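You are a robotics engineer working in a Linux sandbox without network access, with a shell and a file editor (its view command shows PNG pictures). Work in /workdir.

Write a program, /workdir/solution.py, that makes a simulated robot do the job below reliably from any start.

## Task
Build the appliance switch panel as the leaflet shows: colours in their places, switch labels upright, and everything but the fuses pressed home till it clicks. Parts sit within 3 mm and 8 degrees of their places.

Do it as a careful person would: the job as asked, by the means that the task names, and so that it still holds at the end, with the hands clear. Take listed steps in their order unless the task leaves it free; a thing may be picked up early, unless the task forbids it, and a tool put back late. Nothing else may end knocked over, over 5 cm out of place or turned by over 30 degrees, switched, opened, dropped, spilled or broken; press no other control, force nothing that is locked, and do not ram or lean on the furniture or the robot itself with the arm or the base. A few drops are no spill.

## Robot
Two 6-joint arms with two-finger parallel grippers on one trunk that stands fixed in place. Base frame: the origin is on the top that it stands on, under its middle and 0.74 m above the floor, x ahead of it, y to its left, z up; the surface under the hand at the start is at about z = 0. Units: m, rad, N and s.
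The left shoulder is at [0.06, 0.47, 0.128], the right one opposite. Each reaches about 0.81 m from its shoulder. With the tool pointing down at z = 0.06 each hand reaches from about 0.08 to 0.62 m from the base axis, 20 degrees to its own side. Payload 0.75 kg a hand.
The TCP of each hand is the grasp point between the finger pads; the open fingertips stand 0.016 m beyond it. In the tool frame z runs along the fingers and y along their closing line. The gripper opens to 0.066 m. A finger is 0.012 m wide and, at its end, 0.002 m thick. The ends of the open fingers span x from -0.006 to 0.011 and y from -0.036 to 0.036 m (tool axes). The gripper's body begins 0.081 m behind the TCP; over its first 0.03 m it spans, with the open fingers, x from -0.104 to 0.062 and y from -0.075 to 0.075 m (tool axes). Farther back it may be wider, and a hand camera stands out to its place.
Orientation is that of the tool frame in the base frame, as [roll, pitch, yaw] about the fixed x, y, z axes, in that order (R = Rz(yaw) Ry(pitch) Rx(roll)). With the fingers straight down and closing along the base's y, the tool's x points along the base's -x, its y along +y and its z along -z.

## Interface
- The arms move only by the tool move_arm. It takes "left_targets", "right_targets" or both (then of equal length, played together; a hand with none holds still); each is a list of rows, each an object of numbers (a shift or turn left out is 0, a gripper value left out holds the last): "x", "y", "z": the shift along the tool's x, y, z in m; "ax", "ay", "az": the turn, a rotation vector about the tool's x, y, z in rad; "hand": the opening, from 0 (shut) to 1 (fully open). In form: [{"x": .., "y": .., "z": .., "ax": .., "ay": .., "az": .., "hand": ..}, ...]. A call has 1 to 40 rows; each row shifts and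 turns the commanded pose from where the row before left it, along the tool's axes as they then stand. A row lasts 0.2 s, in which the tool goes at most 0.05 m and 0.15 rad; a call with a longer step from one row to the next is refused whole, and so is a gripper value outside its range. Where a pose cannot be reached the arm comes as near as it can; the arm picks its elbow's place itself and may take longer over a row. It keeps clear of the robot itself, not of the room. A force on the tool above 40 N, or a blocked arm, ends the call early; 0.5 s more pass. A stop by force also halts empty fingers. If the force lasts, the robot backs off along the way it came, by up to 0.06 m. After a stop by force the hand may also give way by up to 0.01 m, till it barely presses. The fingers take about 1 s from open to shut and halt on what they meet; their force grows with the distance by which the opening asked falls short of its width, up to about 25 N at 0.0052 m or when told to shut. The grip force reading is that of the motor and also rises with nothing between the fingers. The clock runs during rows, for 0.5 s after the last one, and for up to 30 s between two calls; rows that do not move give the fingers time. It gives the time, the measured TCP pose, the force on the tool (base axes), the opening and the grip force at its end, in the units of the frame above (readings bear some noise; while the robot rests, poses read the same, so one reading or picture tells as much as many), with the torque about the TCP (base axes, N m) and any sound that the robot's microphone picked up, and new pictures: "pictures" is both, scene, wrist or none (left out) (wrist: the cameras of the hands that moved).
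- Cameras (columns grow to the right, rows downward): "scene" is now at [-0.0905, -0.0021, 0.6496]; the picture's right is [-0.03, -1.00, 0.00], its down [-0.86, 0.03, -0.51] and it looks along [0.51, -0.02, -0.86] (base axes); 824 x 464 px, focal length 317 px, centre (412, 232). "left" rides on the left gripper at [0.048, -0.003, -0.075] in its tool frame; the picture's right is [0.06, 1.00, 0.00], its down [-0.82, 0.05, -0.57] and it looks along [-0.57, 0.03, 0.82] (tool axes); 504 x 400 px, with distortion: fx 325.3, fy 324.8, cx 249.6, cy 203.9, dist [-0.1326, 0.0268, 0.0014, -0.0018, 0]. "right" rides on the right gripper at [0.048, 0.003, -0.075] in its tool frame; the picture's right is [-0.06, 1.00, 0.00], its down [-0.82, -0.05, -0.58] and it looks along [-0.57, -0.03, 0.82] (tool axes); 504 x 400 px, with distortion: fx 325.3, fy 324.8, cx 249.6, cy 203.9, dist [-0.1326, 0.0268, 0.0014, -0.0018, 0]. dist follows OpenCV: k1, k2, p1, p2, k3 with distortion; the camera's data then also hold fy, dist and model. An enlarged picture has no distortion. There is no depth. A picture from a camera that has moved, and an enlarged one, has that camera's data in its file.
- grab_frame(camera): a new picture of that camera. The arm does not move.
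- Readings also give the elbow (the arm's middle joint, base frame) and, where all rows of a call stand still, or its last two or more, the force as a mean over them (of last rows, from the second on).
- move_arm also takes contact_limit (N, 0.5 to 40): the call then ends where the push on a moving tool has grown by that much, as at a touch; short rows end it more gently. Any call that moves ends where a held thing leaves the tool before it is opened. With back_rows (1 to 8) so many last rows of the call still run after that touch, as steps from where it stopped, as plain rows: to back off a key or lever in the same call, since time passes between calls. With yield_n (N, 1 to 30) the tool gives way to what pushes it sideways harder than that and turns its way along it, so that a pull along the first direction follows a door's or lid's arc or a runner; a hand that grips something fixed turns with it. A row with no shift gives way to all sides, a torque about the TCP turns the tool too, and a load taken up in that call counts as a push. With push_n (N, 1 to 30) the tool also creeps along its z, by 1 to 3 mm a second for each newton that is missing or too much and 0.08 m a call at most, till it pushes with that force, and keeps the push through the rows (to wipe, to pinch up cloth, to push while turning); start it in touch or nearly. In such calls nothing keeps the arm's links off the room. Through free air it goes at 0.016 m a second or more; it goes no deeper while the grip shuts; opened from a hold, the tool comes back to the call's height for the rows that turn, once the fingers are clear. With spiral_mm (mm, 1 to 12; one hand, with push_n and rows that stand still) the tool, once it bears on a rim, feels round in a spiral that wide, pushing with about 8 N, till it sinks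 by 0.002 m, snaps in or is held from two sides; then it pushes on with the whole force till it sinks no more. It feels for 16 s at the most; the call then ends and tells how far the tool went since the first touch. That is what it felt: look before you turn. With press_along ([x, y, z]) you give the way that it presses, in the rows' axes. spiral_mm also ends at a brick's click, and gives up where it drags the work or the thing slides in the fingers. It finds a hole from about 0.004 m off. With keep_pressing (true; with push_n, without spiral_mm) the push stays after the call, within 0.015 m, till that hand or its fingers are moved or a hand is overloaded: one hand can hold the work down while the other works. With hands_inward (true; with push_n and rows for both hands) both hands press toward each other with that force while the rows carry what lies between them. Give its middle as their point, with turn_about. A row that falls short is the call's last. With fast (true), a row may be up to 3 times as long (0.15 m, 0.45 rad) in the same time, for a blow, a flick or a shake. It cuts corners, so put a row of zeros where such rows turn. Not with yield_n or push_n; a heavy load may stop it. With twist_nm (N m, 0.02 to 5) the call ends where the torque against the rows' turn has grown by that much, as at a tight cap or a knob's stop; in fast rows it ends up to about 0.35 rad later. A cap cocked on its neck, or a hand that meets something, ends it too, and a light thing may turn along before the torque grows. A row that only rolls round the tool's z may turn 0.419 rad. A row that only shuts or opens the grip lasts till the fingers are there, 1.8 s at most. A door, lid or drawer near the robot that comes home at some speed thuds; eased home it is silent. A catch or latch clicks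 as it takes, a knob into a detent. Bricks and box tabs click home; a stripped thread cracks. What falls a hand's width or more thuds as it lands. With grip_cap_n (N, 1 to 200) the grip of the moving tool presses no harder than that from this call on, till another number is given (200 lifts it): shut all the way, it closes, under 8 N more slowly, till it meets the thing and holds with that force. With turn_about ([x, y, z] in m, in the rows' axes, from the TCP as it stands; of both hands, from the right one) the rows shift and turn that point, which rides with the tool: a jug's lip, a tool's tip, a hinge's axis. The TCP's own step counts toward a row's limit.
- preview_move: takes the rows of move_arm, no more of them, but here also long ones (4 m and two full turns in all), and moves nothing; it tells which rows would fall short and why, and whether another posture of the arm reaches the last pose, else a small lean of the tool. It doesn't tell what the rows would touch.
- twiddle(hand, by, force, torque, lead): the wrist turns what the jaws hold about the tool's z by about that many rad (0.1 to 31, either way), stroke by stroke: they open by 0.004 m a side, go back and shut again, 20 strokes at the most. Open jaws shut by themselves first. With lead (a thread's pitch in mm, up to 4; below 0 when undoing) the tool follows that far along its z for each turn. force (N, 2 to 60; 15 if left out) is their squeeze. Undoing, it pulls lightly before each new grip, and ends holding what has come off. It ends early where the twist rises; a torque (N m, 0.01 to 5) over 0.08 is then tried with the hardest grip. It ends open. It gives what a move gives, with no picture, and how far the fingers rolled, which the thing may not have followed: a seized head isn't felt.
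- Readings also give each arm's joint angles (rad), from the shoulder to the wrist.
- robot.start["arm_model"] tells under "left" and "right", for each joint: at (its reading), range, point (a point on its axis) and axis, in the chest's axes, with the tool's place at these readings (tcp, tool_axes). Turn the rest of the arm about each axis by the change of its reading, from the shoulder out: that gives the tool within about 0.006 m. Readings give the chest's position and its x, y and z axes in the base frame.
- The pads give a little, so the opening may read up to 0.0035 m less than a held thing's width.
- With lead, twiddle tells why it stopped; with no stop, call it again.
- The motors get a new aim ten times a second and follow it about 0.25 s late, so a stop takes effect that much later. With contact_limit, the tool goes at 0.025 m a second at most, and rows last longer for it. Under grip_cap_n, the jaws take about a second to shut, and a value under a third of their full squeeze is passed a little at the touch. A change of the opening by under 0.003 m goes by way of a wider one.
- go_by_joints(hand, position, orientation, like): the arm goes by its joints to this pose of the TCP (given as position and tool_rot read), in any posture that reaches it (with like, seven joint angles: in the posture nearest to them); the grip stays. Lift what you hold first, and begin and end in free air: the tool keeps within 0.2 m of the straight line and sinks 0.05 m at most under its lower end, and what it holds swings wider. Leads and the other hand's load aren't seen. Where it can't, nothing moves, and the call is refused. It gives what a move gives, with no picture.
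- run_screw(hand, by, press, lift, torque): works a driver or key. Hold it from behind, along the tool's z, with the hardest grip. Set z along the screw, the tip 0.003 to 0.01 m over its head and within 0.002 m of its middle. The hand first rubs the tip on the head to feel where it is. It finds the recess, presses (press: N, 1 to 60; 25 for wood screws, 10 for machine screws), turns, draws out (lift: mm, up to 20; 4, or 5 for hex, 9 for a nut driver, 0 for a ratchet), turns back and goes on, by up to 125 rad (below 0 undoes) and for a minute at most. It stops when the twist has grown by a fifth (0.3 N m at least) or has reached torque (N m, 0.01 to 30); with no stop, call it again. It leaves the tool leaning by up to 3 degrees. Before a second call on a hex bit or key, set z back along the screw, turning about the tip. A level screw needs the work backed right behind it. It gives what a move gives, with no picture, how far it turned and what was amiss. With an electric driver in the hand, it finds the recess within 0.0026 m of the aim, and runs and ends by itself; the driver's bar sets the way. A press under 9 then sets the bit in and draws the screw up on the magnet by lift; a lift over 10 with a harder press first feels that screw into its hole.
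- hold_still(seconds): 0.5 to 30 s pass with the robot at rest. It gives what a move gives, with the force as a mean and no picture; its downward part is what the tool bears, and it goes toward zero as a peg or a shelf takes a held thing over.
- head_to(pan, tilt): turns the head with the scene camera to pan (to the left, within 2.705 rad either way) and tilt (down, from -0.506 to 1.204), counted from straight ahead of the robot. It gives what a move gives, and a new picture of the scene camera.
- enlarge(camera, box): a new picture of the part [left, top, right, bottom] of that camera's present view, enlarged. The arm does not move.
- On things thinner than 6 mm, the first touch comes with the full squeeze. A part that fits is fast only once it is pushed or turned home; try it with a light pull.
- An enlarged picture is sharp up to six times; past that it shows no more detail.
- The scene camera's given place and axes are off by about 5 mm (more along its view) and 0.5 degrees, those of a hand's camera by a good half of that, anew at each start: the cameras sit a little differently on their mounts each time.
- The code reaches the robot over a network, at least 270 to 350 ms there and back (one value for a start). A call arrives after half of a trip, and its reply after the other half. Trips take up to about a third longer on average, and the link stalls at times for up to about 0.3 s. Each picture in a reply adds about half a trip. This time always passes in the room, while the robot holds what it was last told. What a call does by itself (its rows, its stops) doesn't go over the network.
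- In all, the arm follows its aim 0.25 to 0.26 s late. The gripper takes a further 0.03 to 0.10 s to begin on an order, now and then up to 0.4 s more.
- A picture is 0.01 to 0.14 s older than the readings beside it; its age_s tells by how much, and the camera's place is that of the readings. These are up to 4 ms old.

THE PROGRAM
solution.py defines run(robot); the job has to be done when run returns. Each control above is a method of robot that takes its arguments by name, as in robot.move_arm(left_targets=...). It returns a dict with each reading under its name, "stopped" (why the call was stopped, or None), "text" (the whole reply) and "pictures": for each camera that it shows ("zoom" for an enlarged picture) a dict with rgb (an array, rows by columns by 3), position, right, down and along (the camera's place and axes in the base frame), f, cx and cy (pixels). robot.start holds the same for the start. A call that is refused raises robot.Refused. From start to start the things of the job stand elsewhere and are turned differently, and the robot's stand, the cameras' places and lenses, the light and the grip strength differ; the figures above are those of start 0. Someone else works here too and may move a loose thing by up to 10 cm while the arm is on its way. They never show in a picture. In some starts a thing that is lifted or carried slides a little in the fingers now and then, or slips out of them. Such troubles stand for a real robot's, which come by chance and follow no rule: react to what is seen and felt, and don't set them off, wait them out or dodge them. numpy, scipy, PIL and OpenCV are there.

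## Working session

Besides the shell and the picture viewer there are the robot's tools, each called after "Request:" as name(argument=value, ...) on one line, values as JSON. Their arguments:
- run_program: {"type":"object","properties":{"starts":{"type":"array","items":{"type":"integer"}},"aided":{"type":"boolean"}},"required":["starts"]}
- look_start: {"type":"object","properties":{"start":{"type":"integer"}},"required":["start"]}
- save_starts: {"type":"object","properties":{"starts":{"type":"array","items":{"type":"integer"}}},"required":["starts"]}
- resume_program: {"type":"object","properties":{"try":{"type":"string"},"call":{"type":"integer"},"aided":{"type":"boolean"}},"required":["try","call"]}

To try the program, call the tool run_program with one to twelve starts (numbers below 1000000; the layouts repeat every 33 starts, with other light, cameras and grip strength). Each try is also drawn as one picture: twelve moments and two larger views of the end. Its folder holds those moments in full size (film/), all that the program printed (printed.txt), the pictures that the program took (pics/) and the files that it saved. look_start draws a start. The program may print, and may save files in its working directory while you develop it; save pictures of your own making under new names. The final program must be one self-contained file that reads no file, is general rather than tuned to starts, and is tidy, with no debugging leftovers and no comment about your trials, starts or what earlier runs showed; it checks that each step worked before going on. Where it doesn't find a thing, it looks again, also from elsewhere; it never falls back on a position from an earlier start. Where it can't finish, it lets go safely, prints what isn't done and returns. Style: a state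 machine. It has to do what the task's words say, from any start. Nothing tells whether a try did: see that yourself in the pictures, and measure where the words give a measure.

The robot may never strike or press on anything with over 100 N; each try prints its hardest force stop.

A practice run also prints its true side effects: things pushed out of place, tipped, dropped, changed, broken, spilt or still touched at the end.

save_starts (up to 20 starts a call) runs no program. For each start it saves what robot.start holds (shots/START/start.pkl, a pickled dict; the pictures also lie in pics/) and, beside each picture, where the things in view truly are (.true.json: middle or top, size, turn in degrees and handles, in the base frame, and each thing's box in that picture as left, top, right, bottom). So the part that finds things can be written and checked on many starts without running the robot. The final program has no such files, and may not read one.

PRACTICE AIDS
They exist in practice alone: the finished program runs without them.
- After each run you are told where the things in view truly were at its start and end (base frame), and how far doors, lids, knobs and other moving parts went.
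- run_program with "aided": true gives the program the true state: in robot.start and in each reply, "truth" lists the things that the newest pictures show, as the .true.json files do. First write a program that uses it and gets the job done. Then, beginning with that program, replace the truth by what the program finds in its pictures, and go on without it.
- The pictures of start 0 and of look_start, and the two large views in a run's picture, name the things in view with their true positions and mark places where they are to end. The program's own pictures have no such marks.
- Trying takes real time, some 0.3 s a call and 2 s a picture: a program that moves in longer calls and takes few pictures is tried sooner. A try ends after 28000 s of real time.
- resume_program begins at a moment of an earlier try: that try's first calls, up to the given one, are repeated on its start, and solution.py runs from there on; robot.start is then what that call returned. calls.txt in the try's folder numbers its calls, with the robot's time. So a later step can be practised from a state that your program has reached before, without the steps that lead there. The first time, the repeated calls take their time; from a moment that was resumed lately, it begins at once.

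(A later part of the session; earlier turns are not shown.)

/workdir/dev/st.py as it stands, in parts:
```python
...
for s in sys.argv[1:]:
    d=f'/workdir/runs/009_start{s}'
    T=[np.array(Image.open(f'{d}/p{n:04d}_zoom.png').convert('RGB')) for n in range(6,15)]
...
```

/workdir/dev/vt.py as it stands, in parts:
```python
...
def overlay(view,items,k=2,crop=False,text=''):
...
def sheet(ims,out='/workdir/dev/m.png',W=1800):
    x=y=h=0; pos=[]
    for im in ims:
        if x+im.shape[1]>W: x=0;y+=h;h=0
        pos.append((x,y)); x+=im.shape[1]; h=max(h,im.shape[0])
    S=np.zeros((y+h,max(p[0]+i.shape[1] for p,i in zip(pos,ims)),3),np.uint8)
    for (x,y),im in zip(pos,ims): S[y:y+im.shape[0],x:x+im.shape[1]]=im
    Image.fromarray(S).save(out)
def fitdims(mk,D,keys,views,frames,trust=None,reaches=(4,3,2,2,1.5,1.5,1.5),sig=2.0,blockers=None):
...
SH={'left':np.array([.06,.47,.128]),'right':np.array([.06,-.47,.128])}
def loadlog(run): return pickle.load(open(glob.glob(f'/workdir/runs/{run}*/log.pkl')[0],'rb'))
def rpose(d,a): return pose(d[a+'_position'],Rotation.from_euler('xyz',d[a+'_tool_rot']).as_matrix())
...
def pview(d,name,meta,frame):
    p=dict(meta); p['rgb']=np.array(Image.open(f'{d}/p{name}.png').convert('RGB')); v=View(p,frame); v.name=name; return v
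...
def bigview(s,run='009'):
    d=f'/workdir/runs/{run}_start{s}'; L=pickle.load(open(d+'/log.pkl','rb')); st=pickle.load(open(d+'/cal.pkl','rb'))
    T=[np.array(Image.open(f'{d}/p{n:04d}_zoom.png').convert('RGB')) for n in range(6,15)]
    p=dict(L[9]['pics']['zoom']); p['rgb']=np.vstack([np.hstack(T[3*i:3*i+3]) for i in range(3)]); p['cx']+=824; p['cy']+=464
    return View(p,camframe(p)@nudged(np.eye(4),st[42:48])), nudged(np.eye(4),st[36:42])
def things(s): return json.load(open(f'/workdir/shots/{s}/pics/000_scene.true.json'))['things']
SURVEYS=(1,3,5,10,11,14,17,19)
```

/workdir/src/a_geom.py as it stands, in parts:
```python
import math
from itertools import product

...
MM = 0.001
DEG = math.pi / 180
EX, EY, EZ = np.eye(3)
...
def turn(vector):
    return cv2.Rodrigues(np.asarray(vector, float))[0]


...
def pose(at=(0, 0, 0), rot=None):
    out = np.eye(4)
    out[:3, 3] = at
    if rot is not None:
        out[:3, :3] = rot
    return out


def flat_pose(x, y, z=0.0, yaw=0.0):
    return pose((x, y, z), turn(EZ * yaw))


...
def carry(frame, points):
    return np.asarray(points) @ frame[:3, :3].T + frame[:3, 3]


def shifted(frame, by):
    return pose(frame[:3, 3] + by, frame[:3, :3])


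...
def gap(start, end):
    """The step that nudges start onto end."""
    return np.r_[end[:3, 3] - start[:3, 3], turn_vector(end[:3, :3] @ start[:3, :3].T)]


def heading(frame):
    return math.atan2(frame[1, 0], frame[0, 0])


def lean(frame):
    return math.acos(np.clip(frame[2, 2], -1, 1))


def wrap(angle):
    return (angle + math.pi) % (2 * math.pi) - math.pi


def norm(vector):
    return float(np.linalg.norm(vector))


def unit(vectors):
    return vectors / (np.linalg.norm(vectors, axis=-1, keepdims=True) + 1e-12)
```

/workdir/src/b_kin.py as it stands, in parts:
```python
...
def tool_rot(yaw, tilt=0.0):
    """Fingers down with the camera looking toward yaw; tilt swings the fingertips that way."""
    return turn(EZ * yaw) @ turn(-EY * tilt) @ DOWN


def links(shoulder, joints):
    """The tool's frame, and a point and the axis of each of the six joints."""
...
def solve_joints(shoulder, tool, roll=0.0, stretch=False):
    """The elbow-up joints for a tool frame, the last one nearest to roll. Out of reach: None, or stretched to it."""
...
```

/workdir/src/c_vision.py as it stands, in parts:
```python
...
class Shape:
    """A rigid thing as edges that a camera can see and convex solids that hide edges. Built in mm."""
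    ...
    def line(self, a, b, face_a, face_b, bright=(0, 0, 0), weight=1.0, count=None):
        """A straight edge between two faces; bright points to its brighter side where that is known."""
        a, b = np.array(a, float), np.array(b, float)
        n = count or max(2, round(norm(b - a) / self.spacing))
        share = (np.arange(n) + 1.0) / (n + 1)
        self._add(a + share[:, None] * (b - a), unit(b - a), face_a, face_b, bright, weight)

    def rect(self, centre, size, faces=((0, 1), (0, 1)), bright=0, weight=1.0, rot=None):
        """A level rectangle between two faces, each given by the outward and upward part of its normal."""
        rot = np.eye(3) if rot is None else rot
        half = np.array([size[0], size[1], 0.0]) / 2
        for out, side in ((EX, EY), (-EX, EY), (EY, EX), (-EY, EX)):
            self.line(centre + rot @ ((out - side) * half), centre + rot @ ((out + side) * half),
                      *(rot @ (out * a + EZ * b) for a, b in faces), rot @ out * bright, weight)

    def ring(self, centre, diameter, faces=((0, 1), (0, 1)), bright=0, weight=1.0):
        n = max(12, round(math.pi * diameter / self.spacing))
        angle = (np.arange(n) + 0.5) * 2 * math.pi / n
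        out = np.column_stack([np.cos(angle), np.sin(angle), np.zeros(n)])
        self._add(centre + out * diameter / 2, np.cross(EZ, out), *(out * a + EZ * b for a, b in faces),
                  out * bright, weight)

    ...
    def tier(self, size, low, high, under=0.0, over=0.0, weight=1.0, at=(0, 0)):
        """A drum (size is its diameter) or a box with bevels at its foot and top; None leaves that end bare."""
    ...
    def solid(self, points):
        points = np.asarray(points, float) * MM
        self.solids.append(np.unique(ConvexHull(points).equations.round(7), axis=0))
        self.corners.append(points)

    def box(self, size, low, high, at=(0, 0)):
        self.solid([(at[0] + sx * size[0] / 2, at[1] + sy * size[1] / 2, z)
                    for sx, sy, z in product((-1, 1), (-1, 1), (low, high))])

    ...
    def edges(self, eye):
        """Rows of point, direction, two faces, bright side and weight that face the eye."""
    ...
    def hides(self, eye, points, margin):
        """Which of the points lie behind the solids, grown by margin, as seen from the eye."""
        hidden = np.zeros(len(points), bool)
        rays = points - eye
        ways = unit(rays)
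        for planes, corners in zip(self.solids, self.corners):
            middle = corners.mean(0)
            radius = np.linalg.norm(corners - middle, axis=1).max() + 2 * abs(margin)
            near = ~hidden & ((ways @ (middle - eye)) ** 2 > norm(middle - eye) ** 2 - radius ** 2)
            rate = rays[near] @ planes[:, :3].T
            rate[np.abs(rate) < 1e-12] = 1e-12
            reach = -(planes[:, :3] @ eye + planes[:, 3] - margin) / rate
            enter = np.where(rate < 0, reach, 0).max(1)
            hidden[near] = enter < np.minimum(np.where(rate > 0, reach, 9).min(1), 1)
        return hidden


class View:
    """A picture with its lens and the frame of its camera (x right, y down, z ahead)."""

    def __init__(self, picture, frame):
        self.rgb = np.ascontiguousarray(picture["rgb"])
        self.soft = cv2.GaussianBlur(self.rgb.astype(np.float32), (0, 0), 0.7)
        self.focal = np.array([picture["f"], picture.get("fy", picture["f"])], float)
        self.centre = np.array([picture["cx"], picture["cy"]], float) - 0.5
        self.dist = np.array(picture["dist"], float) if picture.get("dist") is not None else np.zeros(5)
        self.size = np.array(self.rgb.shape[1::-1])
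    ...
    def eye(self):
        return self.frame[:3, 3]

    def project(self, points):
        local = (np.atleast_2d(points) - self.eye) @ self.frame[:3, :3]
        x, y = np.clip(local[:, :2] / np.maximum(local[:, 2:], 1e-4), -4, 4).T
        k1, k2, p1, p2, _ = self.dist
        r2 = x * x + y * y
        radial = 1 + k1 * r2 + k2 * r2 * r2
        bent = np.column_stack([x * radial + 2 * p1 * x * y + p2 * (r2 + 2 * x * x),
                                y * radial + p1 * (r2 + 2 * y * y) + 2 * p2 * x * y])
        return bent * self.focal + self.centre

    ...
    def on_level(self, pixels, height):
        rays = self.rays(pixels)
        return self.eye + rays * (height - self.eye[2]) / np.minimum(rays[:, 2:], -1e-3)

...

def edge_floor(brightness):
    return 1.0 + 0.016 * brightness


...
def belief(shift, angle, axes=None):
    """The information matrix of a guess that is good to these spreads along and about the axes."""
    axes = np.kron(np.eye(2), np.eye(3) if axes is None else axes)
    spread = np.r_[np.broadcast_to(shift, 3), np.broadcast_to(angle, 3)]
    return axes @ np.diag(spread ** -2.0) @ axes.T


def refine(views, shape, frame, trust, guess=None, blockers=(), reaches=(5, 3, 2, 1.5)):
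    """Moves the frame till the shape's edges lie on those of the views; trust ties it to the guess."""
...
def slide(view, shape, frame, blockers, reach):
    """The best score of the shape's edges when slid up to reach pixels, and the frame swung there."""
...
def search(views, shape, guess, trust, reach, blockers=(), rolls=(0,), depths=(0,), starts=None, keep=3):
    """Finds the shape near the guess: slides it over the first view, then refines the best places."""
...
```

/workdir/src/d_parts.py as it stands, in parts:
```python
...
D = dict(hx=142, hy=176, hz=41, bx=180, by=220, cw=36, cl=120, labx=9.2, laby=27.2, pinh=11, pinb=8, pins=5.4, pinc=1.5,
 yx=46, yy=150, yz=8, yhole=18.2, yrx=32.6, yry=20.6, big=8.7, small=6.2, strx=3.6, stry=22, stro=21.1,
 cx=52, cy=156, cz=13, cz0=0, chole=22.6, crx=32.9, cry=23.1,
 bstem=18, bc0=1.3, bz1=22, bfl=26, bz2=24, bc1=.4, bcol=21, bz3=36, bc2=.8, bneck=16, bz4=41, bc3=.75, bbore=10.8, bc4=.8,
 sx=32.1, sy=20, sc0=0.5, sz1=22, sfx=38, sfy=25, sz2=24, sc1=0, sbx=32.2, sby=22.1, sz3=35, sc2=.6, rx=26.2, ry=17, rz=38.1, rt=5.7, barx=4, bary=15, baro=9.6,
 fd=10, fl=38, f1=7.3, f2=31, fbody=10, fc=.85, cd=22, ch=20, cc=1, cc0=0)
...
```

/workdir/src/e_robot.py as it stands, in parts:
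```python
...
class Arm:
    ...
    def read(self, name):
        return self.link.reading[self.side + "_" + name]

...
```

View /workdir/dev/m.png

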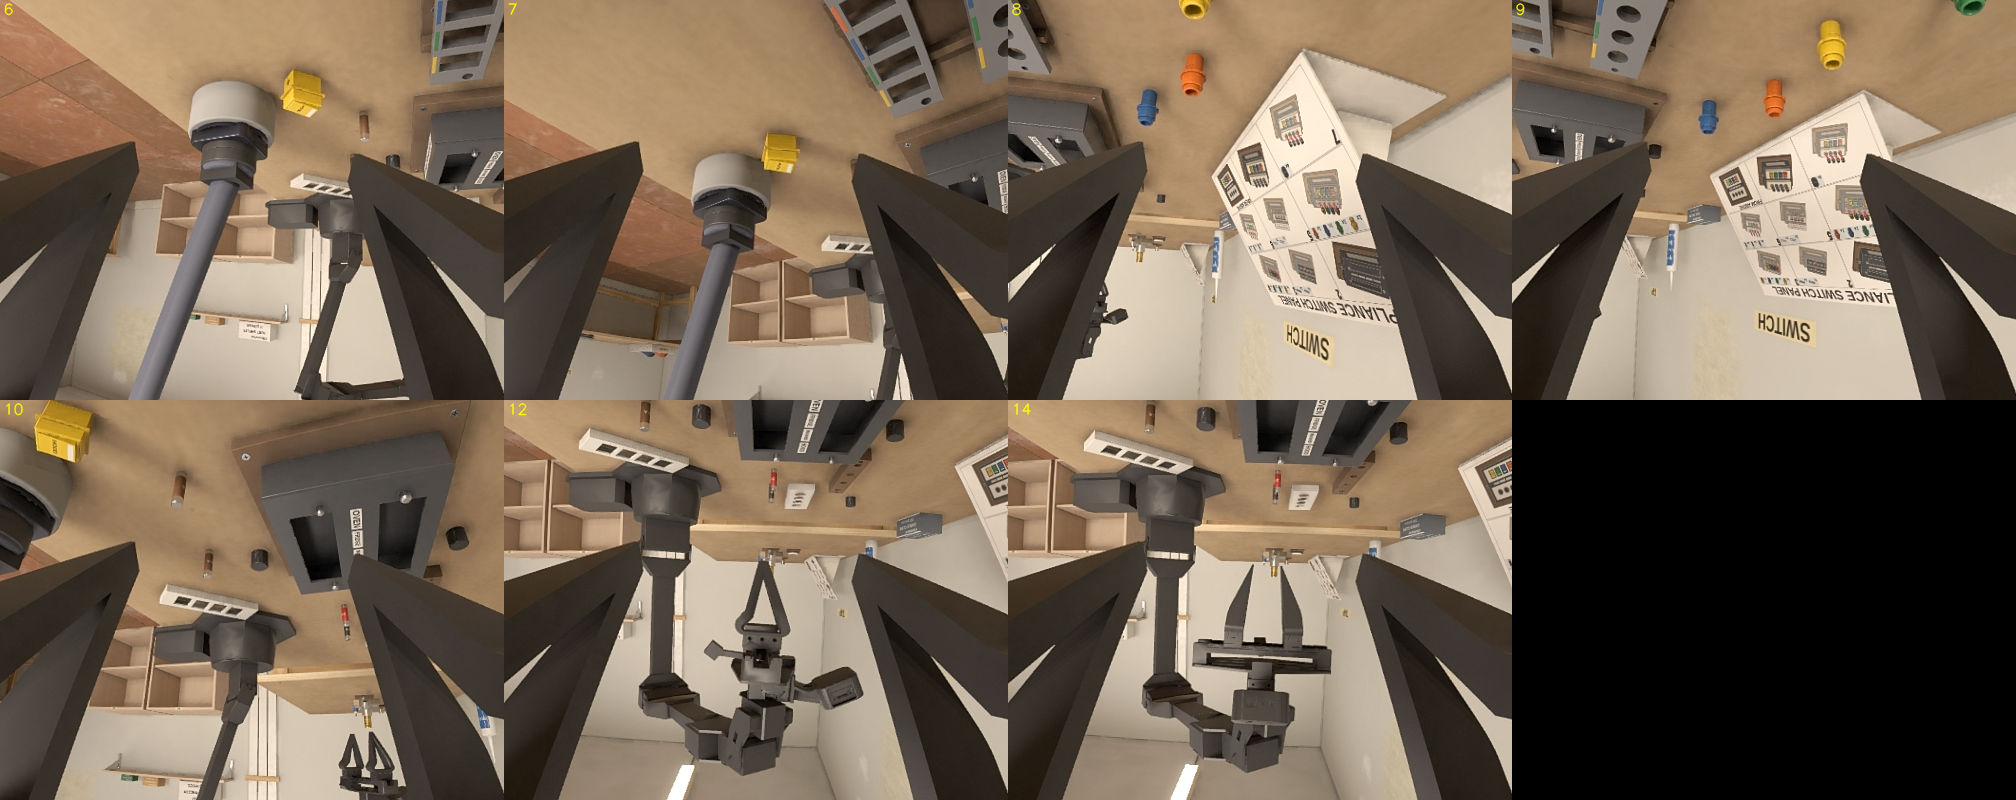

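```bash
cd /workdir; cat > dev/c3.py <<'E'
exec(open('/workdir/dev/vt.py').read())
def leaf(D):
    s=Shape(6.); R=turn(EY*(D['lean']-90)*DEG)
    s.rect(R@(EX*D['h']/2)+EZ*D['z'],(D['h'],D['w']),((0,1),(0,1)),bright=0,rot=R)
    return s
v,H=bigview(1); k=2472/2000
P=np.array([(813,348),(1136,345),(1158,62),(775,65)])*k
a,b=v.on_level(P[:2],0); print(a,b,norm(a-b))
for z in (.24,.26,.28,.3): c,d=v.on_level(P[2:],z); print(z,c,d,norm(c-d))
print('foot',v.on_level(np.array([(590,732),(548,672),(455,671),(560,828)])*k,.008)-(.06,.47,0))
print('table',v.on_level(np.array([(578,235),(1520,238),(1918,902),(258,916)])*k,0))
print('box',v.on_level(np.array([(1417,300),(1502,308)])*k,0),v.on_level(np.array([(1430,240),(1510,245)])*k,.06))
print('mast',v.on_level(np.array([(921,840),(1043,840),(982,778)])*k,.035))
def rack(D):
    s=Shape(2.); s.tier((D['x'],D['y']),0,D['z'])
    for y in (-1.5,-.5,.5,1.5): s.ring((0,y*D['p'],D['z']),D['d'],bright=1)
    return s
def stand(D):
    s=Shape(2.); s.tier((D['x'],D['y']),0,D['z'])
    for y in (-1,1): s.tier((D['rl'],D['rw']),D['z'],14,None,at=(0,y*D['ry']))
    return s
V=[];F=[]
D0=dict(x=26,y=170,z=20,p=40,d=11)
for s in SURVEYS:
    v,H=bigview(s); g=flat_pose(H[0,3]+.1,H[1,3]-.235); px=v.project(g[:3,3])[0].astype(int)
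    c=View(dict(rgb=v.rgb[px[1]-150:px[1]+150,px[0]-250:px[0]+250],f=v.focal[0],cx=v.centre[0]+.5-px[0]+250,cy=v.centre[1]+.5-px[1]+150),v.frame)
    f=search([c],rack(D0),g,belief((.02,.02,.001),(.002,.002,.05)),20); print(s,f.share,gap(g,f.frame)*U); V.append(c); F.append(f.frame)
D1,F=fitdims(rack,D0,list(D0),V,F,belief((.02,.02,.00001),(.0001,.0001,.05)))
sheet([overlay(v,[(rack(D1),f)],2,True) for v,f in zip(V[:4],F)])
E
python3 dev/c3.py
```

```text
[0.613 0.242 0.   ] [ 0.62  -0.183  0.   ] 0.425276110795217
0.24 [ 0.826 -0.188  0.24 ] [0.817 0.258 0.24 ] 0.44677615108255087
0.26 [ 0.782 -0.179  0.26 ] [0.773 0.246 0.26 ] 0.42518439136381325
0.28 [ 0.738 -0.17   0.28 ] [0.729 0.233 0.28 ] 0.40359263164507564
0.3 [ 0.693 -0.161  0.3  ] [0.685 0.221 0.3  ] 0.3820008719263381
foot [[ 0.04  -0.09   0.008]
 [ 0.099 -0.032  0.008]
 [ 0.1    0.059  0.008]
 [-0.045 -0.088  0.008]]
table [[ 0.847  0.62   0.   ]
 [ 0.845 -0.777  0.   ]
 [-0.045 -0.781  0.   ]
 [-0.053  0.616  0.   ]]
box [[ 0.708 -0.582  0.   ]
 [ 0.692 -0.695  0.   ]] [[ 0.754 -0.582  0.06 ]
 [ 0.744 -0.686  0.06 ]]
mast [[ 0.     0.063  0.035]
 [ 0.    -0.038  0.035]
 [ 0.051  0.013  0.035]]
1 0.6630140633416389 [-0.829  0.367  0.033 -0.001 -0.02   0.474]
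3 0.5938831276342144 [-0.122 -0.151  0.112  0.002 -0.012  0.01 ]
5 0.6223111010910575 [ 0.313  0.367  0.092  0.01  -0.013  0.204]
10 0.6071803851143064 [-1.008 -1.011  0.182  0.008 -0.007 -0.382]
11 0.5201757655787403 [ 0.026 -0.165 -0.004  0.006 -0.011  0.276]
14 0.6134290834940447 [-1.869 -0.967  0.03  -0.003 -0.024  0.221]
17 0.6485672679451445 [-1.124 -1.374  0.139 -0.003 -0.012 -0.306]
19 0.6588383506071912 [-0.872 -0.531  0.144  0.001 -0.014 -0.126]
x=28.06(0.06)  y=167.96(0.09)  z=18.69(0.07)  p=42.00(0.05)  d=10.70(0.08)  rms [0.18 0.18 0.18 0.13 0.18 0.18 0.18 0.18]
```

```bash
cd /workdir; cp src/d_parts.py dev/d_parts_dims.py.txt; cat > src/d_parts.py <<'E'
# ---------------------------------------------------------------- the kit and its surroundings, in mm

SLOTS = (45, 15, -15, -45)
ROW = 37
DECK = 52
RACK_TOP = 14
RIM = ((0, 1), (1, 0))


def housing_shape():
    """The origin is the middle of the deck."""
    shape = Shape(3.0)
    shape.rect((0, 0, 0), (142, 176), RIM)
    shape.box((142, 176), -41, 0)
    shape.rect((0, 0, -41), (180, 220), RIM, weight=0.5)
    shape.box((180, 220), -DECK, -41)
    shape.box((22, 16), -36, -14, at=(0, -95))
    for x in (-ROW, ROW):
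        shape.rect((x, 0, 0), (36, 120), bright=1)
    for y in SLOTS:
        shape.rect((0, y, 0), (9.2, 27.2), bright=-1, weight=2)
    shape.spacing = 1.5
    for x, y, width in ((ROW, 68, 8), (ROW, -68, 5.4), (9 - ROW, 68, 5.4), (9 - ROW, -68, 8)):
        shape.tier(width, 0, 11, None, 1.5, weight=0.3, at=(x, y))
    return shape


def yoke_shape(fused):
    shape = Shape(2.0)
    shape.tier((46, 150), 0, 8)
    for y in SLOTS:
        if fused:
            shape.ring((0, y, 8), 18.2)
        else:
            shape.rect((0, y, 8), (32.6, 20.6))
        shape.rect((-21.1, y, 8), (3.6, 22))
    for y in (68, -68):
        shape.ring((0 if fused else 9, y, 8), 8.7 if (y > 0) == fused else 6.2)
    return shape


def cover_shape(fused):
    shape = Shape(2.0)
    shape.tier((52, 156), 0, 13)
    for y in SLOTS:
        if fused:
            shape.ring((0, y, 13), 22.6, bright=1)
        else:
            shape.rect((0, y, 13), (32.9, 23.1), bright=1)
    return shape


def barrel_shape():
    shape = Shape(1.0)
    shape.tier(18, 0, 22, 1.3, None)
    shape.tier(26, 22, 24, 0.4, 0.4)
    shape.tier(21, 24, 36, None, 0.8)
    shape.tier(16, 36, 41, None, 0.75)
    shape.ring((0, 0, 40.2), 10.8, ((-0.7, 0.7), (-0.7, 0.7)), bright=1)
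    shape.ring((0, 0, 41), 12.4, ((0, 1), (-0.7, 0.7)))
    return shape


def switch_shape():
    """The white bar on the rocker lies toward +x."""
    shape = Shape(1.0)
    shape.tier((32.1, 20), 0, 22, 0.5, None)
    shape.tier((38, 25), 22, 24)
    shape.tier((32.2, 22.1), 24, 35, None, 0.6)
    rocker = pose((0, 0, 38.1), turn(-EY * 5.7 * DEG))
    shape.rect(rocker[:3, 3], (26.2, 17), RIM, rot=rocker[:3, :3])
    shape.rect(carry(rocker, EX * 9.6), (4, 15), bright=-1, weight=2, rot=rocker[:3, :3])
    shape.solid(carry(rocker, list(product((-13.1, 13.1), (-8.5, 8.5), (0, -6)))))
    return shape


def fuse_shape():
    shape = Shape(0.8)
    shape.tier(10, 0, 7.3, 0.85, None, weight=0.5)
    shape.tier(10, 7.3, 31, None, None)
    shape.tier(10, 31, 38, None, 0.85)
    for z in (7.3, 31):
        shape.ring((0, 0, z), 10, ((1, 0), (1, 0)))
    return shape


def cap_shape():
    shape = Shape(1.0)
    shape.tier(22, 0, 20, 0.0, 1.0)
    return shape


def fuse_rack_shape():
    shape = Shape(2.0)
    shape.tier((28, 168), 0, 19)
    for y in (-63, -21, 21, 63):
        shape.ring((0, y, 19), 10.7, bright=1)
    return shape


def yoke_rack_shape():
    shape = Shape(2.0)
    shape.box((150, 104), 0, 5)
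    for y in (-30, 30):
        shape.box((150, 12), 0, RACK_TOP - 0.5, at=(0, y))
    return shape


def leaflet_shape():
    """The origin is the middle of the leaflet's lower edge; it leans toward +x."""
    shape, slope = Shape(8.0), turn(-EY * 58 * DEG)
    shape.rect(slope @ EX * 153, (306, 425), bright=-1, rot=slope)
    shape.solid([(x, y, z) for x, z in ((-2, 0), (160, 263), (170, 263), (170, 0)) for y in (-214, 214)])
    return shape


def block_shape(size, low, high):
    shape = Shape(1e3)
    shape.tier(size, low, high, None, None)
    return shape


def finger_shape(opening):
    """The outline of the fingertips in the tool's frame; opening in m."""
    shape = Shape(0.8)
    for sign in (1, -1):
        front, back, outer, flank, heel = (np.array([x, sign * (opening / MM / 2 + y), z]) for x, y, z in (
            (8.67, -0.13, 16), (-1.22, -0.2, 16), (8.67, 1.5, 16), (13.09, 12.05, -7), (-12.83, 3.03, -16.2)))
        shape.line(front, back, EX, EX, bright=EZ, count=12)
        shape.line(front, outer, EX, EX, bright=EZ, count=3)
        shape.line(outer, flank, EX, EX, bright=EZ, count=24)
        shape.line(back, heel, EX, EX, bright=-EX, count=24)
    return shape


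def jaw_shape(opening):
    """What the fingers and their carriages hide, in the tool's frame; opening in m."""
    shape, half = Shape(1.0), opening / MM / 2
    sections = (((8.7, -1.2), (-0.1, 1.5), 16), ((23.3, -28.6), (7.4, 36.4), -60))
    for sign in (1, -1):
        shape.solid([(x, sign * (half + y), z) for xs, ys, z in sections for x in xs for y in ys])
        shape.box((44, 80), -70, -37, at=(-1, sign * (half + 45)))
    return shape


def hand_points(opening):
    """Points on the outside of the hand in the tool's frame: those of the fingers, then those of the body."""
    fingers = []
    for z in (16, 10, 3, -5, -14, -24, -36, -50, -64):
        back, front = np.interp(-z, (-16, 16, 50), (-4, -14, -26)), np.interp(-z, (-16, 16, 50), (10, 16, 24))
        outer = np.interp(-z, (-16, 7, 30), (2, 12.5, 20))
        fingers += [(x, sign * (opening / MM / 2 + y), z) for sign in (1, -1) for y in (0, outer)
                    for x in np.linspace(back, front, 4)]
    body = list(product((-25, 25), np.linspace(-75, 75, 7), (-81, -111)))
    body += product((38, 62), (-12, 12), (-66, -88))
    body += product((-104, -80, -55), (-24, 24), (-100, -150))
    body += product((-32, 32), (-36, 36), (-135, -170, -200, -235))
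    return np.array(fingers) * MM, np.array(body) * MM
E
cat > src/e_kinds.py <<'E'
# ---------------------------------------------------------------- the parts and the order of work

@dataclass(eq=False)
class Kind:
    """A kind of part and how it is handled. Lengths in mm; heights from the part's underside."""

    name: str
    shape: Shape
    period: float   # the turn about its axis after which it looks the same; 0 if it is round
    home: float     # the height of its underside over the deck when it is home
    entry: float    # how far above home it first meets the panel
    hold: float     # the height at which the fingers take it
    floor: float    # the lowest that the fingertips may come beside it
    widths: tuple   # its widths there along x and y
    ledge: tuple    # the height at which it is pressed home, and the opening for that

    def __post_init__(self):
        self.corners = np.vstack(self.shape.corners)
        self.size = np.ptp(self.corners, axis=0)
        self.centre = EZ * self.size[2] / 2
        self.long = self.size[1] > 0.1

    def turns(self, step):
        """The yaws at which it looks different."""
        return np.arange(0, self.period - 1e-6, step) if self.period else np.zeros(1)

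    def twins(self):
        """Turns about its axis that change nothing."""
        return [flat_pose(0, 0, 0, yaw) for yaw in np.arange(0, 2 * math.pi - 1e-6, self.period or 15 * DEG)]


YOKES = [Kind(name + " yoke", yoke_shape(name == "fuse"), 2 * math.pi, 0, 11, 5, 2, (46, None), (8, 38))
         for name in ("switch", "fuse")]
COVERS = [Kind(name + " cover", cover_shape(name == "fuse"), math.pi, 0.5, 13 + 14 * (name == "fuse") + 12 * (name == "switch"),
               8, 4, (52, None), (13, 43)) for name in ("switch", "fuse")]
SWITCH = Kind("switch", switch_shape(), 2 * math.pi, -14, 22, 32, 27, (32.2, 22.1), (24, 33.8))
BARREL = Kind("barrel", barrel_shape(), 0, -14, 22, 32, 27.5, (21, None), (24, 22.6))
FUSE = Kind("fuse", fuse_shape(), 0, 1, 26, 33, 28, (10, None), None)
CAP = Kind("cap", cap_shape(), 0, 22, 19, 14, 9, (22, None), (20, 8))

CIRCUITS = ("orange", "blue", "green", "yellow")
RATINGS = ("brown", "black", "brown", "red")


@dataclass(eq=False)
class Step:
    """One part of the panel: its kind, its colour and its place on the deck in mm."""

    kind: Kind
    colour: str
    x: float
    y: float = 0.0

    def __post_init__(self):
        self.slot = pose(np.array([self.x, self.y, self.kind.home]) * MM)

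    def __str__(self):
        place = "" if self.kind.long else " for place %d" % (SLOTS.index(self.y) + 1)
        return "%s %s%s" % (self.colour, self.kind.name, place)


def leaflet_steps():
    """The leaflet's stages in their order; within a stage the order is free."""
    def row(kind, colours, x):
        return [Step(kind, colour, x, y) for colour, y in zip(colours, SLOTS)]

    def pair(kinds, colour):
        return [Step(kind, colour, x) for kind, x in zip(kinds, (-ROW, ROW))]

    return (pair(YOKES, "grey") + row(SWITCH, CIRCUITS, -ROW) + row(BARREL, CIRCUITS, ROW) + pair(COVERS, "white")
            + row(FUSE, RATINGS, ROW) + row(CAP, ["black"] * 4, ROW))


@dataclass(eq=False)
class Part:
    """A loose part where it was last seen."""

    kind: Kind
    colour: str
    frame: np.ndarray
    score: float = 0.0

    def middle(self):
        return carry(self.frame, self.kind.centre)
E
git mv 2>/dev/null; mv src/e_robot.py src/g_robot.py; mv src/f_station.py src/h_station.py
sed -i 's/^from itertools import product/from collections import Counter\nfrom dataclasses import dataclass\nfrom itertools import product/' src/a_geom.py
python3 - <<'E'
import re
p='/workdir/src/c_vision.py'; s=open(p).read()
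s=s.replace('''            hidden[near] = enter < np.minimum(np.where(rate > 0, reach, 9).min(1), 1)
        return hidden
''','''            hidden[near] = enter < np.minimum(np.where(rate > 0, reach, 9).min(1), 1)
        return hidden

    def distance(self, points, limit):
        """How far each point lies outside the solids, up to limit; too little near their edges, never too much."""
        out = np.full(len(points), limit)
        every = np.vstack(self.corners)
        close = np.flatnonzero(((points > every.min(0) - limit) & (points < every.max(0) + limit)).all(1))
        for planes, corners in zip(self.solids, self.corners) if len(close) else ():
            near = close[((points[close] > corners.min(0) - limit) & (points[close] < corners.max(0) + limit)).all(1)]
            out[near] = np.minimum(out[near], (points[near] @ planes[:, :3].T + planes[:, 3]).max(1))
        return out
''')
s=s.replace('''    def project(self, points):
        local''','''    def crop(self, pixel, radius):
        """The part of this view round a pixel, and where its corner lies."""
        left, top = np.clip(np.round(pixel - radius), 0, self.size - 8).astype(int)
        right, bottom = np.clip(np.round(pixel + radius), (left + 8, top + 8), self.size).astype(int)
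        part = copy.copy(self)
        part.rgb, part.soft = self.rgb[top:bottom, left:right], self.soft[top:bottom, left:right]
        part.centre, part.size, part._maps = self.centre - (left, top), np.array([right - left, bottom - top]), None
        return part, np.s_[top:bottom, left:right]

    def scale(self, point):
        """Pixels to the metre at a point."""
        return self.focal[0] / max((point - self.eye) @ self.frame[:3, 2], 0.02)

    def outline(self, things, grow=0):
        """A mask of the pixels that these pairs of shape and frame cover, grown by so many pixels."""
        mask = np.zeros(self.size[::-1], np.uint8)
        for shape, frame in things:
            for corners in shape.corners:
                points = carry(frame, corners)
                depth = (points - self.eye) @ self.frame[:3, 2]
                if depth.max() > 0.02 and depth.min() < 0.02:
                    front, back = points[depth >= 0.02, None], points[depth < 0.02]
                    share = (depth[depth >= 0.02, None] - 0.02) / (depth[depth >= 0.02, None] - depth[depth < 0.02])
                    points = np.vstack([front[:, 0], (front + share[..., None] * (back - front)).reshape(-1, 3)])
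                if depth.max() > 0.02:
                    hull = cv2.convexHull(np.round(self.project(points) * 8).astype(np.int32))
                    cv2.fillConvexPoly(mask, hull, 1, shift=3)
        return grown(mask, grow)

    def project(self, points):
        local''')
s=s.replace('''def edge_floor(brightness):''','''def grown(mask, pixels):
    disc = cv2.getStructuringElement(cv2.MORPH_ELLIPSE, (2 * round(abs(pixels)) + 1,) * 2)
    return (cv2.dilate if pixels > 0 else cv2.erode)(mask.astype(np.uint8), disc).astype(bool)


def edge_floor(brightness):''')
open(p,'w').write(s)
p='/workdir/src/a_geom.py'; s=open(p).read(); s='import copy\n'+s; open(p,'w').write(s)
E
cat > src/f_finder.py <<'E'
# ---------------------------------------------------------------- finding loose parts in a picture

TINTS = {"table": (0, 0), "plain": (-0.19, 0.28), "blue": (-0.61, 0.73), "green": (-0.85, -0.27),
         "yellow": (0.0, -1.0), "orange": (0.58, -0.58), "red": (0.9, 0.07)}
TINT = {name: index for index, name in enumerate(TINTS)}
BENCH = np.array([(-0.03, -0.70), (0.76, 0.58)])
GOOD = 0.6


def on_bench(points):
    return ((points[..., :2] > BENCH[0]) & (points[..., :2] < BENCH[1])).all(-1)


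def rest_poses(kind, fallen):
    """The ways in which a part may lie with its middle over the origin."""
    if fallen:
        return []
    return [np.eye(4)] + ([pose(EZ * RACK_TOP * MM)] if kind in YOKES else [])


class Finder:
    """Finds parts in one view by their colour against the table's, and by their edges."""

    def __init__(self, view, fixtures, hiding=()):
        self.view, self.blockers = view, [(shape, frame, 1 * MM) for shape, frame in hiding]
        width, height = view.size
        grid = np.mgrid[0:height + 8:8, 0:width + 8:8][::-1].transpose(1, 2, 0)
        bench = on_bench(view.on_level(grid.reshape(-1, 2), 0.0)).reshape(grid.shape[:2])
        self.hidden = view.outline(hiding, 2)
        self.free = bench.repeat(8, 0).repeat(8, 1)[:height, :width] & ~view.outline(fixtures, 3) & ~grown(self.hidden, 1)
        logs = np.log(view.soft + 6)
        sample = logs[::3, ::3][self.free[::3, ::3]] if self.free[::3, ::3].sum() > 300 else logs.reshape(-1, 3)
        self.light = logs[..., 1] - np.median(sample[:, 1])
        self.chroma = logs[..., ::2] - logs[..., 1:2] - np.median(sample[:, ::2] - sample[:, 1:2], axis=0)
        self.tint = np.argmin([((self.chroma - np.float32(tint)) ** 2).sum(2) for tint in TINTS.values()], axis=0)

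    def visible(self, part):
        """The share of a part that this view should show."""
        points = carry(part.frame, part.kind.corners)
        pixels = self.view.project(points)
        inside = self.view.inside(pixels) & ((points - self.view.eye) @ self.view.frame[:3, 2] > 0.02)
        u, v = pixels[inside].astype(int).T
        return (~self.hidden[v, u]).sum() / len(points)

    def fuse_colour(self, frame):
        axis = carry(frame, np.outer(np.linspace(10, 28, 19) * MM, EZ))
        sight = unit(self.view.eye - axis[0])
        facing = unit(sight - frame[:3, 2] * (sight @ frame[:3, 2]))
        side = np.cross(frame[:3, 2], facing)
        pixels = self.view.project(np.vstack([axis + (4.5 * facing + k * side) * MM for k in (-2, 0, 2)]))
        u, v = np.round(pixels[self.view.inside(pixels)]).astype(int).T
        u, v = u[~self.hidden[v, u]], v[~self.hidden[v, u]]
        if len(u) < 9:
            return None
        darker = self.light[v, u] <= np.percentile(self.light[v, u], 60)
        red, blue = np.median(self.chroma[v, u][darker], axis=0)
        return "red" if red > 0.45 else "black" if blue - red > 0.1 else "brown"

    def judge(self, kind, colour, fit, view, window):
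        """A part for this fit, scored by its edges and by how well its colour fills its outline."""
        inside = view.outline([(kind.shape, fit.frame)])
        seen = ~self.hidden[window]
        core, halo = grown(inside, -1) & seen, grown(inside, 4) & ~grown(inside, 2) & seen & self.free[window]
        if core.sum() < 12 or fit.count < 12:
            return Part(kind, colour, fit.frame)
        match, light = self.tint[window] == TINT.get(colour, TINT["plain"]), self.light[window]
        if kind is FUSE:
            match = (self.tint[window] == TINT["plain"]) & (light > -0.5)
        elif kind is CAP:
            match = (self.tint[window] <= TINT["plain"]) & (light < -0.35)
        elif kind.long:
            match = match & ((light > 0.15) == (kind in COVERS))
        wanted = 0.15 if kind is FUSE else 0.45 if kind.long else 0.8
        fill, spill = min(match[core].mean() / wanted, 1), match[halo].sum() / (halo.sum() + 10)
        colour = self.fuse_colour(fit.frame) if kind is FUSE else colour
        return Part(kind, colour, fit.frame, fit.share * fill * (1 - 0.7 * spill))

    def fit(self, kind, colour, starts, reach, lift=1 * MM, tip=0.3 * DEG):
        """The best part near these frames; reach, lift and tip tell how far off they may be."""
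        middle = carry(starts[0], kind.centre)
        scale = self.view.scale(middle)
        view, window = self.view.crop(self.view.project(middle)[0], (norm(kind.size) * 0.7 + reach) * scale + 12)
        tried = sorted(((*slide(view, kind.shape, start, self.blockers, max(reach * scale, 4)), start)
                        for start in starts), key=lambda t: -t[0])
        parts = []
        for _, slid, start in tried[:3]:
            middle = carry(start, kind.centre)
            frame = shifted(start, view.on_level(view.project(carry(slid, kind.centre)), middle[2])[0] - middle)
            fit = refine([view], kind.shape, frame, belief((0.02, 0.02, lift), (tip, tip, 10 * DEG)), None, self.blockers)
            parts.append(self.judge(kind, colour, fit, view, window))
        return max(parts, key=lambda part: part.score)

    def claim(self, part):
        self.free &= ~self.view.outline([(part.kind.shape, part.frame)], 3)

    def blobs(self):
        """Patches that aren't table and aren't accounted for, the largest first: area, tint and pixels."""
        found = []
        for name in list(TINTS)[1:]:
            mask = grown(grown((self.tint == TINT[name]) & self.free, -1), 1)
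            count, labels, stats, middles = cv2.connectedComponentsWithStats(mask.astype(np.uint8))
            for k in range(1, count):
                left, top, width, height, size = stats[k]
                area = size / self.view.scale(self.view.on_level(middles[k], 0.02)[0]) ** 2 / MM ** 2
                if area > 25:
                    rows, columns = np.nonzero(labels[top:top + height, left:left + width] == k)
                    found.append((area, name, np.column_stack([columns + left, rows + top])))
        return sorted(found, key=lambda blob: -blob[0])

    def explain(self, area, tint, pixels, wanted, fallen):
        """The best of the wanted parts for a blob."""
        if tint in CIRCUITS:
            options = [(SWITCH, tint), (BARREL, tint)] if area > 150 else []
        else:
            options = [(FUSE, None)] if area < 1200 else []
            options += [(CAP, "black")] if 100 < area < 3000 and tint == "plain" else []
            options += [(kind, "grey" if kind in YOKES else "white") for kind in YOKES + COVERS if 1500 < area < 25000]
        parts = []
        for kind, colour in options:
            if not any(count > 0 and k is kind and colour in (c, None) for (k, c), count in wanted.items()):
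                continue
            for rest in rest_poses(kind, fallen):
                spots = self.view.on_level(pixels, carry(rest, kind.centre)[2])
                x, y, _ = spots.mean(0)
                reach = np.ptp(spots, axis=0).max() * 0.25 + (16 if kind is FUSE else 6) * MM
                yaws = kind.turns(5 * DEG if kind.long else 15 * DEG) if lean(rest) < 0.1 else np.arange(24) * 15 * DEG
                parts.append(self.fit(kind, colour, [flat_pose(x, y, 0, yaw) @ rest for yaw in yaws], reach))
        return max(parts, key=lambda part: part.score, default=None)

    def find(self, known, wanted):
        """The known parts that are still there or out of view, and those of the wanted that are new."""
        parts = []
        for part in known:
            visible = self.visible(part)
            seen = self.fit(part.kind, part.colour, [part.frame], 8 * MM) if visible > 0.3 else None
            if seen and seen.score > GOOD - 0.1 and visible > 0.7:
                part.frame, part.score = seen.frame, seen.score
            elif visible > 0.7:
                continue
            parts.append(part)
            self.claim(part)
        wanted = wanted - Counter((part.kind, part.colour) for part in parts)
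        for fallen in (False, False, True):
            for area, tint, pixels in self.blobs():
                if self.free[pixels[:, 1], pixels[:, 0]].mean() > 0.9:
                    part = self.explain(area, tint, pixels, wanted, fallen)
                    if part and part.score > GOOD and all(norm(part.middle() - p.middle()) > 9 * MM for p in parts):
                        parts.append(part)
                        wanted[part.kind, part.colour] -= 1
                        self.claim(part)
        return parts
E
cat > dev/c4.py <<'E'
exec(open('/workdir/dev/vt.py').read())
import time
def robot_things():
    out=[]
    for sy in (1,-1):
        sh=np.array([.06,.47*sy,.128]); yaw=35*DEG*sy
        q=solve_joints(sh,pose(sh+(0.27*math.cos(yaw),.27*math.sin(yaw),.09),tool_rot(yaw))); out+=arm_things(sh,q)
    return out+mast_things()
def rod(a,b,width):
    way=unit(b-a); return block_shape(width,-width/2,norm(b-a)/MM+width/2),pose(a,turn(unit(np.cross(EZ,way))*math.acos(np.clip(way[2],-1,1))))
def arm_things(sh,q):
    tool,P,A=links(sh,q); foot=pose(sh*(1,1,0))
    return [(block_shape(232,0,10),foot),(block_shape(156,0,200),foot),rod(P[1],P[2],90),rod(P[2],P[4],70),rod(P[4],tool[:3,3],150)]
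def mast_things(): return [(block_shape(106,0,45),np.eye(4)),(block_shape(80,0,95),np.eye(4)),rod(np.array([0,0,.09]),np.array([-.09,0,.5]),44)]
ims=[]
for s in map(int,sys.argv[1:]):
    v,H=bigview(s); t0=time.time()
    leaf=leaflet_shape(); d=f'/workdir/runs/009_start{s}'; L=pickle.load(open(d+'/log.pkl','rb')); pv=pview(d,'0005_scene',L[4]['pics']['scene'],v.frame)
    tried=sorted((slide(pv,leaf,flat_pose(x,y,0,yaw*DEG),(),24) for x in np.arange(.45,.8,.1) for y in np.arange(-.2,.21,.1) for yaw in (-6,-3,0,3,6)),key=lambda t:-t[0])
    fits=[]
    for _,f in tried[:6]:
        x,y,z=pv.on_level(pv.project(f[:3,3]),0)[0]; fits.append(search([pv],leaf,flat_pose(x,y,0,heading(f)),belief((.03,.03,.002),(.003,.02,.1)),6,keep=1))
    lf=max(fits,key=lambda f:f.share); print(s,'leaflet',round(lf.share,2),gap(H,lf.frame)*U,round(time.time()-t0,1))
    hid=[(housing_shape(),H)]+robot_things(); fix=[(leaf,lf.frame)]
    F=Finder(v,fix,hid); t1=time.time()
    wanted=Counter((st.kind,st.colour) for st in leaflet_steps())
    parts=F.find([],wanted); t2=time.time()
    print('  missing',[(k.name,c,n) for (k,c),n in (wanted-Counter((p.kind,p.colour) for p in parts)).items()],'extra',[(k.name,c,n) for (k,c),n in (Counter((p.kind,p.colour) for p in parts)-wanted).items()],round(t1-t0,1),round(t2-t1,1))
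    sc={}
    for p in parts: sc.setdefault(p.kind.name.split()[-1],[]).append(round(p.score,2))
    print('  ',sc)
    E=[]
    for t in things(s):
        p=min(parts,key=lambda p:norm(p.middle()[:2]-t['centre'][:2])); e=(p.middle()-t['centre'])*1e3
        dy=wrap((heading(p.frame)-(t['yaw']+90)*DEG)*(2*math.pi/p.kind.period))*p.kind.period/2/math.pi/DEG if p.kind.period else 0
        if norm(e)>12 or abs(dy)>4 or p.kind.name.split()[-1] not in t['name']: print('   off',t['name'],p.colour,p.kind.name,e,round(dy))
        else: E.append(e)
    print('   mean err',np.mean(E,0),np.std(E,0),'left',[(round(a),n,v.on_level(px.mean(0),0)[0][:2].round(2).tolist()) for a,n,px in F.blobs()])
    im=v.rgb.copy(); im[~F.free]=im[~F.free]//2+np.uint8([0,0,60]); im[F.free&(F.tint>0)]=(255,0,255); ims.append(cv2.resize(im[150:1150,200:2300],None,fx=.47,fy=.47,interpolation=cv2.INTER_AREA))
sheet(ims,W=2000)
E
python3 dev/c4.py 1 3 10 19
```

```text
1 leaflet 0.0 [ 109.295 -114.808  -51.923   -0.      -0.      -6.22 ] 0.0
  missing [('switch', 'blue', 1), ('switch', 'green', 1), ('barrel', 'orange', 1), ('barrel', 'yellow', 1), ('fuse', 'brown', 1), ('cap', 'black', 2)] extra [] 0.9 15.0
   {'cover': [np.float64(0.86), np.float64(0.9)], 'yoke': [np.float64(0.92), np.float64(0.92)], 'switch': [np.float64(0.77), np.float64(0.7)], 'barrel': [np.float64(0.8), np.float64(0.82)], 'cap': [np.float64(0.68), np.float64(0.76)], 'fuse': [np.float64(0.89), np.float64(0.9), np.float64(0.83)]}
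   off brown fuse brown fuse [ 0.697 13.723  0.024] 0
   off black fuse black fuse [ 2.001 15.471  0.008] 0
   off brown fuse white fuse cover [-174.549   30.055  -12.798] -61
   off red fuse red fuse [ 1.705 16.467 -0.035] 0
   off fuse yoke grey fuse yoke [-0.17  15.788  0.412] 0
   off fuse cover white fuse cover [ 1.451 15.055 -0.798] 0
   off switch yoke grey switch yoke [-0.446 15.508  0.425] 0
   off switch cover white switch cover [ 1.579 14.656 -1.028] 0
   off orange oven switch orange switch [ 0.245 14.279 -0.445] 0
   off orange fuse barrel yellow switch [-68.805 200.107  -1.392] -106
   off fuse cap black cap [ 1.375 15.636 -0.179] 0
   off blue fridge switch white fuse cover [-162.549 -178.945  -13.798] 66
   off blue fuse barrel blue barrel [ 0.75  17.095 -0.691] 0
   off fuse cap white fuse cover [-154.549 -121.945   -3.798] -80
   off green washer switch white fuse cover [ -81.549 -181.945  -13.798] 68
   off green fuse barrel green barrel [-1.553 15.717 -0.671] 0
   mean err nan nan left [(16136, 'plain', [0.68, 0.16]), (4433, 'plain', [0.72, -0.64]), (2302, 'plain', [0.71, 0.04]), (447, 'plain', [0.02, 0.06]), (190, 'plain', [-0.03, 0.56]), (53, 'green', [0.7, 0.03]), (42, 'yellow', [0.7, 0.02]), (40, 'plain', [0.69, 0.01]), (39, 'orange', [0.55, 0.02]), (33, 'plain', [0.1, -0.36]), (32, 'yellow', [0.46, 0.01]), (28, 'orange', [0.72, 0.06])]
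3 leaflet 0.0 [110.288 -97.395 -51.955  -0.     -0.     -6.136] 0.0
  missing [('switch', 'green', 1), ('fuse', 'brown', 2), ('fuse', 'black', 1), ('fuse', 'red', 1), ('cap', 'black', 1)] extra [] 0.9 16.3
   {'cover': [np.float64(0.83), np.float64(0.89)], 'yoke': [np.float64(0.97), np.float64(0.94)], 'switch': [np.float64(0.79), np.float64(0.79), np.float64(0.79)], 'barrel': [np.float64(0.83), np.float64(0.84), np.float64(0.85), np.float64(0.85)], 'cap': [np.float64(0.73), np.float64(0.85), np.float64(0.82)]}
   off brown fuse black cap [-61.345  11.765  -9.227] 0
   off black fuse blue switch [ 31.5   119.066   0.385] 138
   off brown fuse black cap [ -33.699 -165.758   -9.197] 0
   off red fuse white fuse cover [-133.489  -62.316  -12.418] -42
   off green washer switch yellow switch [  5.092 106.922  -0.534] -71
   mean err [-0.13  -2.418 -0.449] [0.495 0.572 0.243] left [(12336, 'plain', [0.67, 0.08]), (3214, 'plain', [0.72, -0.66]), (62, 'plain', [-0.03, -0.56]), (33, 'plain', [0.27, 0.13]), (31, 'plain', [-0.03, 0.55])]
10 leaflet 0.0 [167.496 -47.65  -52.166   0.      0.     -5.825] 0.0
  missing [('cap', 'black', 1)] extra [] 0.8 15.2
   {'cover': [np.float64(0.87), np.float64(0.83)], 'yoke': [np.float64(0.95), np.float64(0.94)], 'switch': [np.float64(0.79), np.float64(0.78), np.float64(0.77), np.float64(0.74)], 'barrel': [np.float64(0.78), np.float64(0.89), np.float64(0.8), np.float64(0.82)], 'cap': [np.float64(0.89), np.float64(0.72), np.float64(0.65)], 'fuse': [np.float64(0.86), np.float64(0.9), np.float64(0.81), np.float64(0.71)]}
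   mean err [-6.801 -2.301 -0.15 ] [1.161 1.042 0.511] left [(9588, 'plain', [0.66, 0.05]), (2510, 'plain', [0.68, -0.68]), (552, 'plain', [0.73, 0.56]), (293, 'plain', [0.33, -0.3]), (145, 'orange', [0.49, 0.56]), (72, 'plain', [-0.03, 0.55]), (56, 'plain', [0.4, 0.56]), (45, 'plain', [0.4, 0.57]), (31, 'plain', [-0.03, -0.56])]
19 leaflet 0.0 [116.516 -98.432 -52.017  -0.     -0.     -5.978] 0.0
  missing [('switch', 'yellow', 1), ('barrel', 'green', 1), ('fuse', 'brown', 1), ('fuse', 'red', 1), ('cap', 'black', 1)] extra [] 0.8 13.9
   {'cover': [np.float64(0.82), np.float64(0.9)], 'yoke': [np.float64(0.95), np.float64(0.92)], 'switch': [np.float64(0.79), np.float64(0.7), np.float64(0.81)], 'barrel': [np.float64(0.73), np.float64(0.85), np.float64(0.83)], 'cap': [np.float64(0.77), np.float64(0.75), np.float64(0.8)], 'fuse': [np.float64(0.85), np.float64(0.92)]}
   off brown fuse brown fuse [-64.165 -92.525   0.005] 0
   off red fuse orange switch [-91.879 113.416   0.739] 156
   off fuse cap white fuse cover [ -34.774 -128.541   -3.415] 47
   off green fuse barrel orange switch [-106.879  -25.584   -1.261] 91
   mean err [-6.199 -1.299 -0.243] [0.394 0.39  0.303] left [(9713, 'plain', [0.69, 0.08]), (3909, 'plain', [0.72, -0.65]), (76, 'plain', [-0.03, -0.55])]
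numpy/_core/fromnumeric.py:3860: RuntimeWarning: Mean of empty slice.
  return _methods._mean(a, axis=axis, dtype=dtype,
numpy/_core/_methods.py:144: RuntimeWarning: invalid value encountered in scalar divide
  ret = ret.dtype.type(ret / rcount)
numpy/_core/_methods.py:222: RuntimeWarning: Degrees of freedom <= 0 for slice
  ret = _var(a, axis=axis, dtype=dtype, out=out, ddof=ddof,
numpy/_core/_methods.py:180: RuntimeWarning: invalid value encountered in divide
  arrmean = um.true_divide(arrmean, div, out=arrmean,
numpy/_core/_methods.py:214: RuntimeWarning: invalid value encountered in scalar divide
  ret = ret.dtype.type(ret / rcount)
```

```bash
cd /workdir; sed -i 's/((-2, 0), (160, 263), (170, 263), (170, 0)) for y in (-214, 214)/((0, 0), (162.2, 259.5), (170, 259.5), (170, 0)) for y in (-212.5, 212.5)/' src/d_parts.py
python3 - <<'E'
p='/workdir/dev/c4.py'; s=open(p).read()
s=s.replace("round(p.score,2))","float(round(p.score,2)))").replace("    E=[]\n","    E=[]; off=np.median([min(((p.middle()-t['centre']) for p in parts),key=norm) for t in things(s)],0)\n").replace("p.middle()[:2]-t['centre'][:2])); e=(p.middle()-t['centre'])*1e3","p.middle()-off-t['centre'])); e=(p.middle()-off-t['centre'])*1e3").replace("norm(e)>12","norm(e)>5").replace("np.mean(E,0),np.std","off*1e3,np.std")
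open(p,'w').write(s)
E
(python3 dev/c4.py 5 11 14 17 > /tmp/a.txt &) ; sleep 3; python3 dev/c4.py 1 3 10 19; sleep 1; cat /tmp/a.txt
```

```text
1 leaflet 0.94 [278.326 115.953 -52.317   0.016  -0.353   0.903] 0.6
  missing [] extra [] 1.4 11.2
   {'cover': [0.86, 0.9], 'yoke': [0.92, 0.86], 'switch': [0.77, 0.81, 0.79, 0.7], 'barrel': [0.8, 0.85, 0.8, 0.82], 'cap': [0.72, 0.82, 0.79, 0.82], 'fuse': [0.89, 0.9, 0.83, 0.89]}
   mean err [ 1.016 15.752 -0.276] [0.934 0.834 0.409] left [(4433, 'plain', [0.72, -0.64]), (448, 'plain', [0.02, 0.06]), (190, 'plain', [-0.03, 0.56]), (36, 'plain', [0.46, -0.41]), (33, 'plain', [0.1, -0.36]), (30, 'plain', [0.46, -0.25])]
3 leaflet 0.98 [259.533  18.35  -51.97    0.026  -0.601   1.827] 0.5
  missing [('fuse', 'brown', 1), ('fuse', 'black', 1)] extra [('fuse', None, 1)] 1.3 13.2
   {'cover': [0.83, 0.89], 'yoke': [0.97, 0.94], 'switch': [0.79, 0.79, 0.8, 0.79], 'barrel': [0.83, 0.84, 0.85, 0.85], 'cap': [0.74, 0.84, 0.82, 0.83], 'fuse': [0.92, 0.86, 0.9]}
   off brown fuse black cap [-61.063  14.054  -8.82 ] 0
   mean err [-0.282 -2.288 -0.407] [0.441 0.541 0.279] left [(3215, 'plain', [0.72, -0.66]), (62, 'plain', [-0.03, -0.56]), (33, 'plain', [0.27, 0.13]), (31, 'plain', [-0.03, 0.55])]
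10 leaflet 0.98 [278.32   29.545 -52.032   0.043  -0.791  -3.708] 0.5
  missing [('cap', 'black', 1)] extra [] 1.3 12.6
   {'cover': [0.87, 0.83], 'yoke': [0.95, 0.94], 'switch': [0.79, 0.78, 0.77, 0.74], 'barrel': [0.78, 0.89, 0.8, 0.82], 'cap': [0.89, 0.72, 0.65], 'fuse': [0.86, 0.9, 0.8, 0.71]}
   mean err [-6.926 -2.391 -0.183] [1.161 1.042 0.511] left [(2513, 'plain', [0.68, -0.68]), (558, 'plain', [0.73, 0.56]), (293, 'plain', [0.33, -0.3]), (144, 'orange', [0.49, 0.56]), (124, 'plain', [0.4, 0.56]), (72, 'plain', [-0.03, 0.55]), (31, 'plain', [-0.03, -0.56])]
19 leaflet 0.93 [294.902  20.967 -52.586  -0.012  -0.065  -0.275] 0.5
  missing [('fuse', 'brown', 1)] extra [('fuse', None, 1)] 1.3 11.7
   {'cover': [0.82, 0.9], 'yoke': [0.95, 0.92], 'switch': [0.82, 0.79, 0.81, 0.7], 'barrel': [0.72, 0.85, 0.83, 0.77], 'cap': [0.75, 0.77, 0.87, 0.81], 'fuse': [0.92, 0.86, 0.92, 0.89]}
   mean err [-6.23  -1.437 -0.225] [0.408 0.379 0.299] left [(3912, 'plain', [0.72, -0.65]), (76, 'plain', [-0.03, -0.55])]
```

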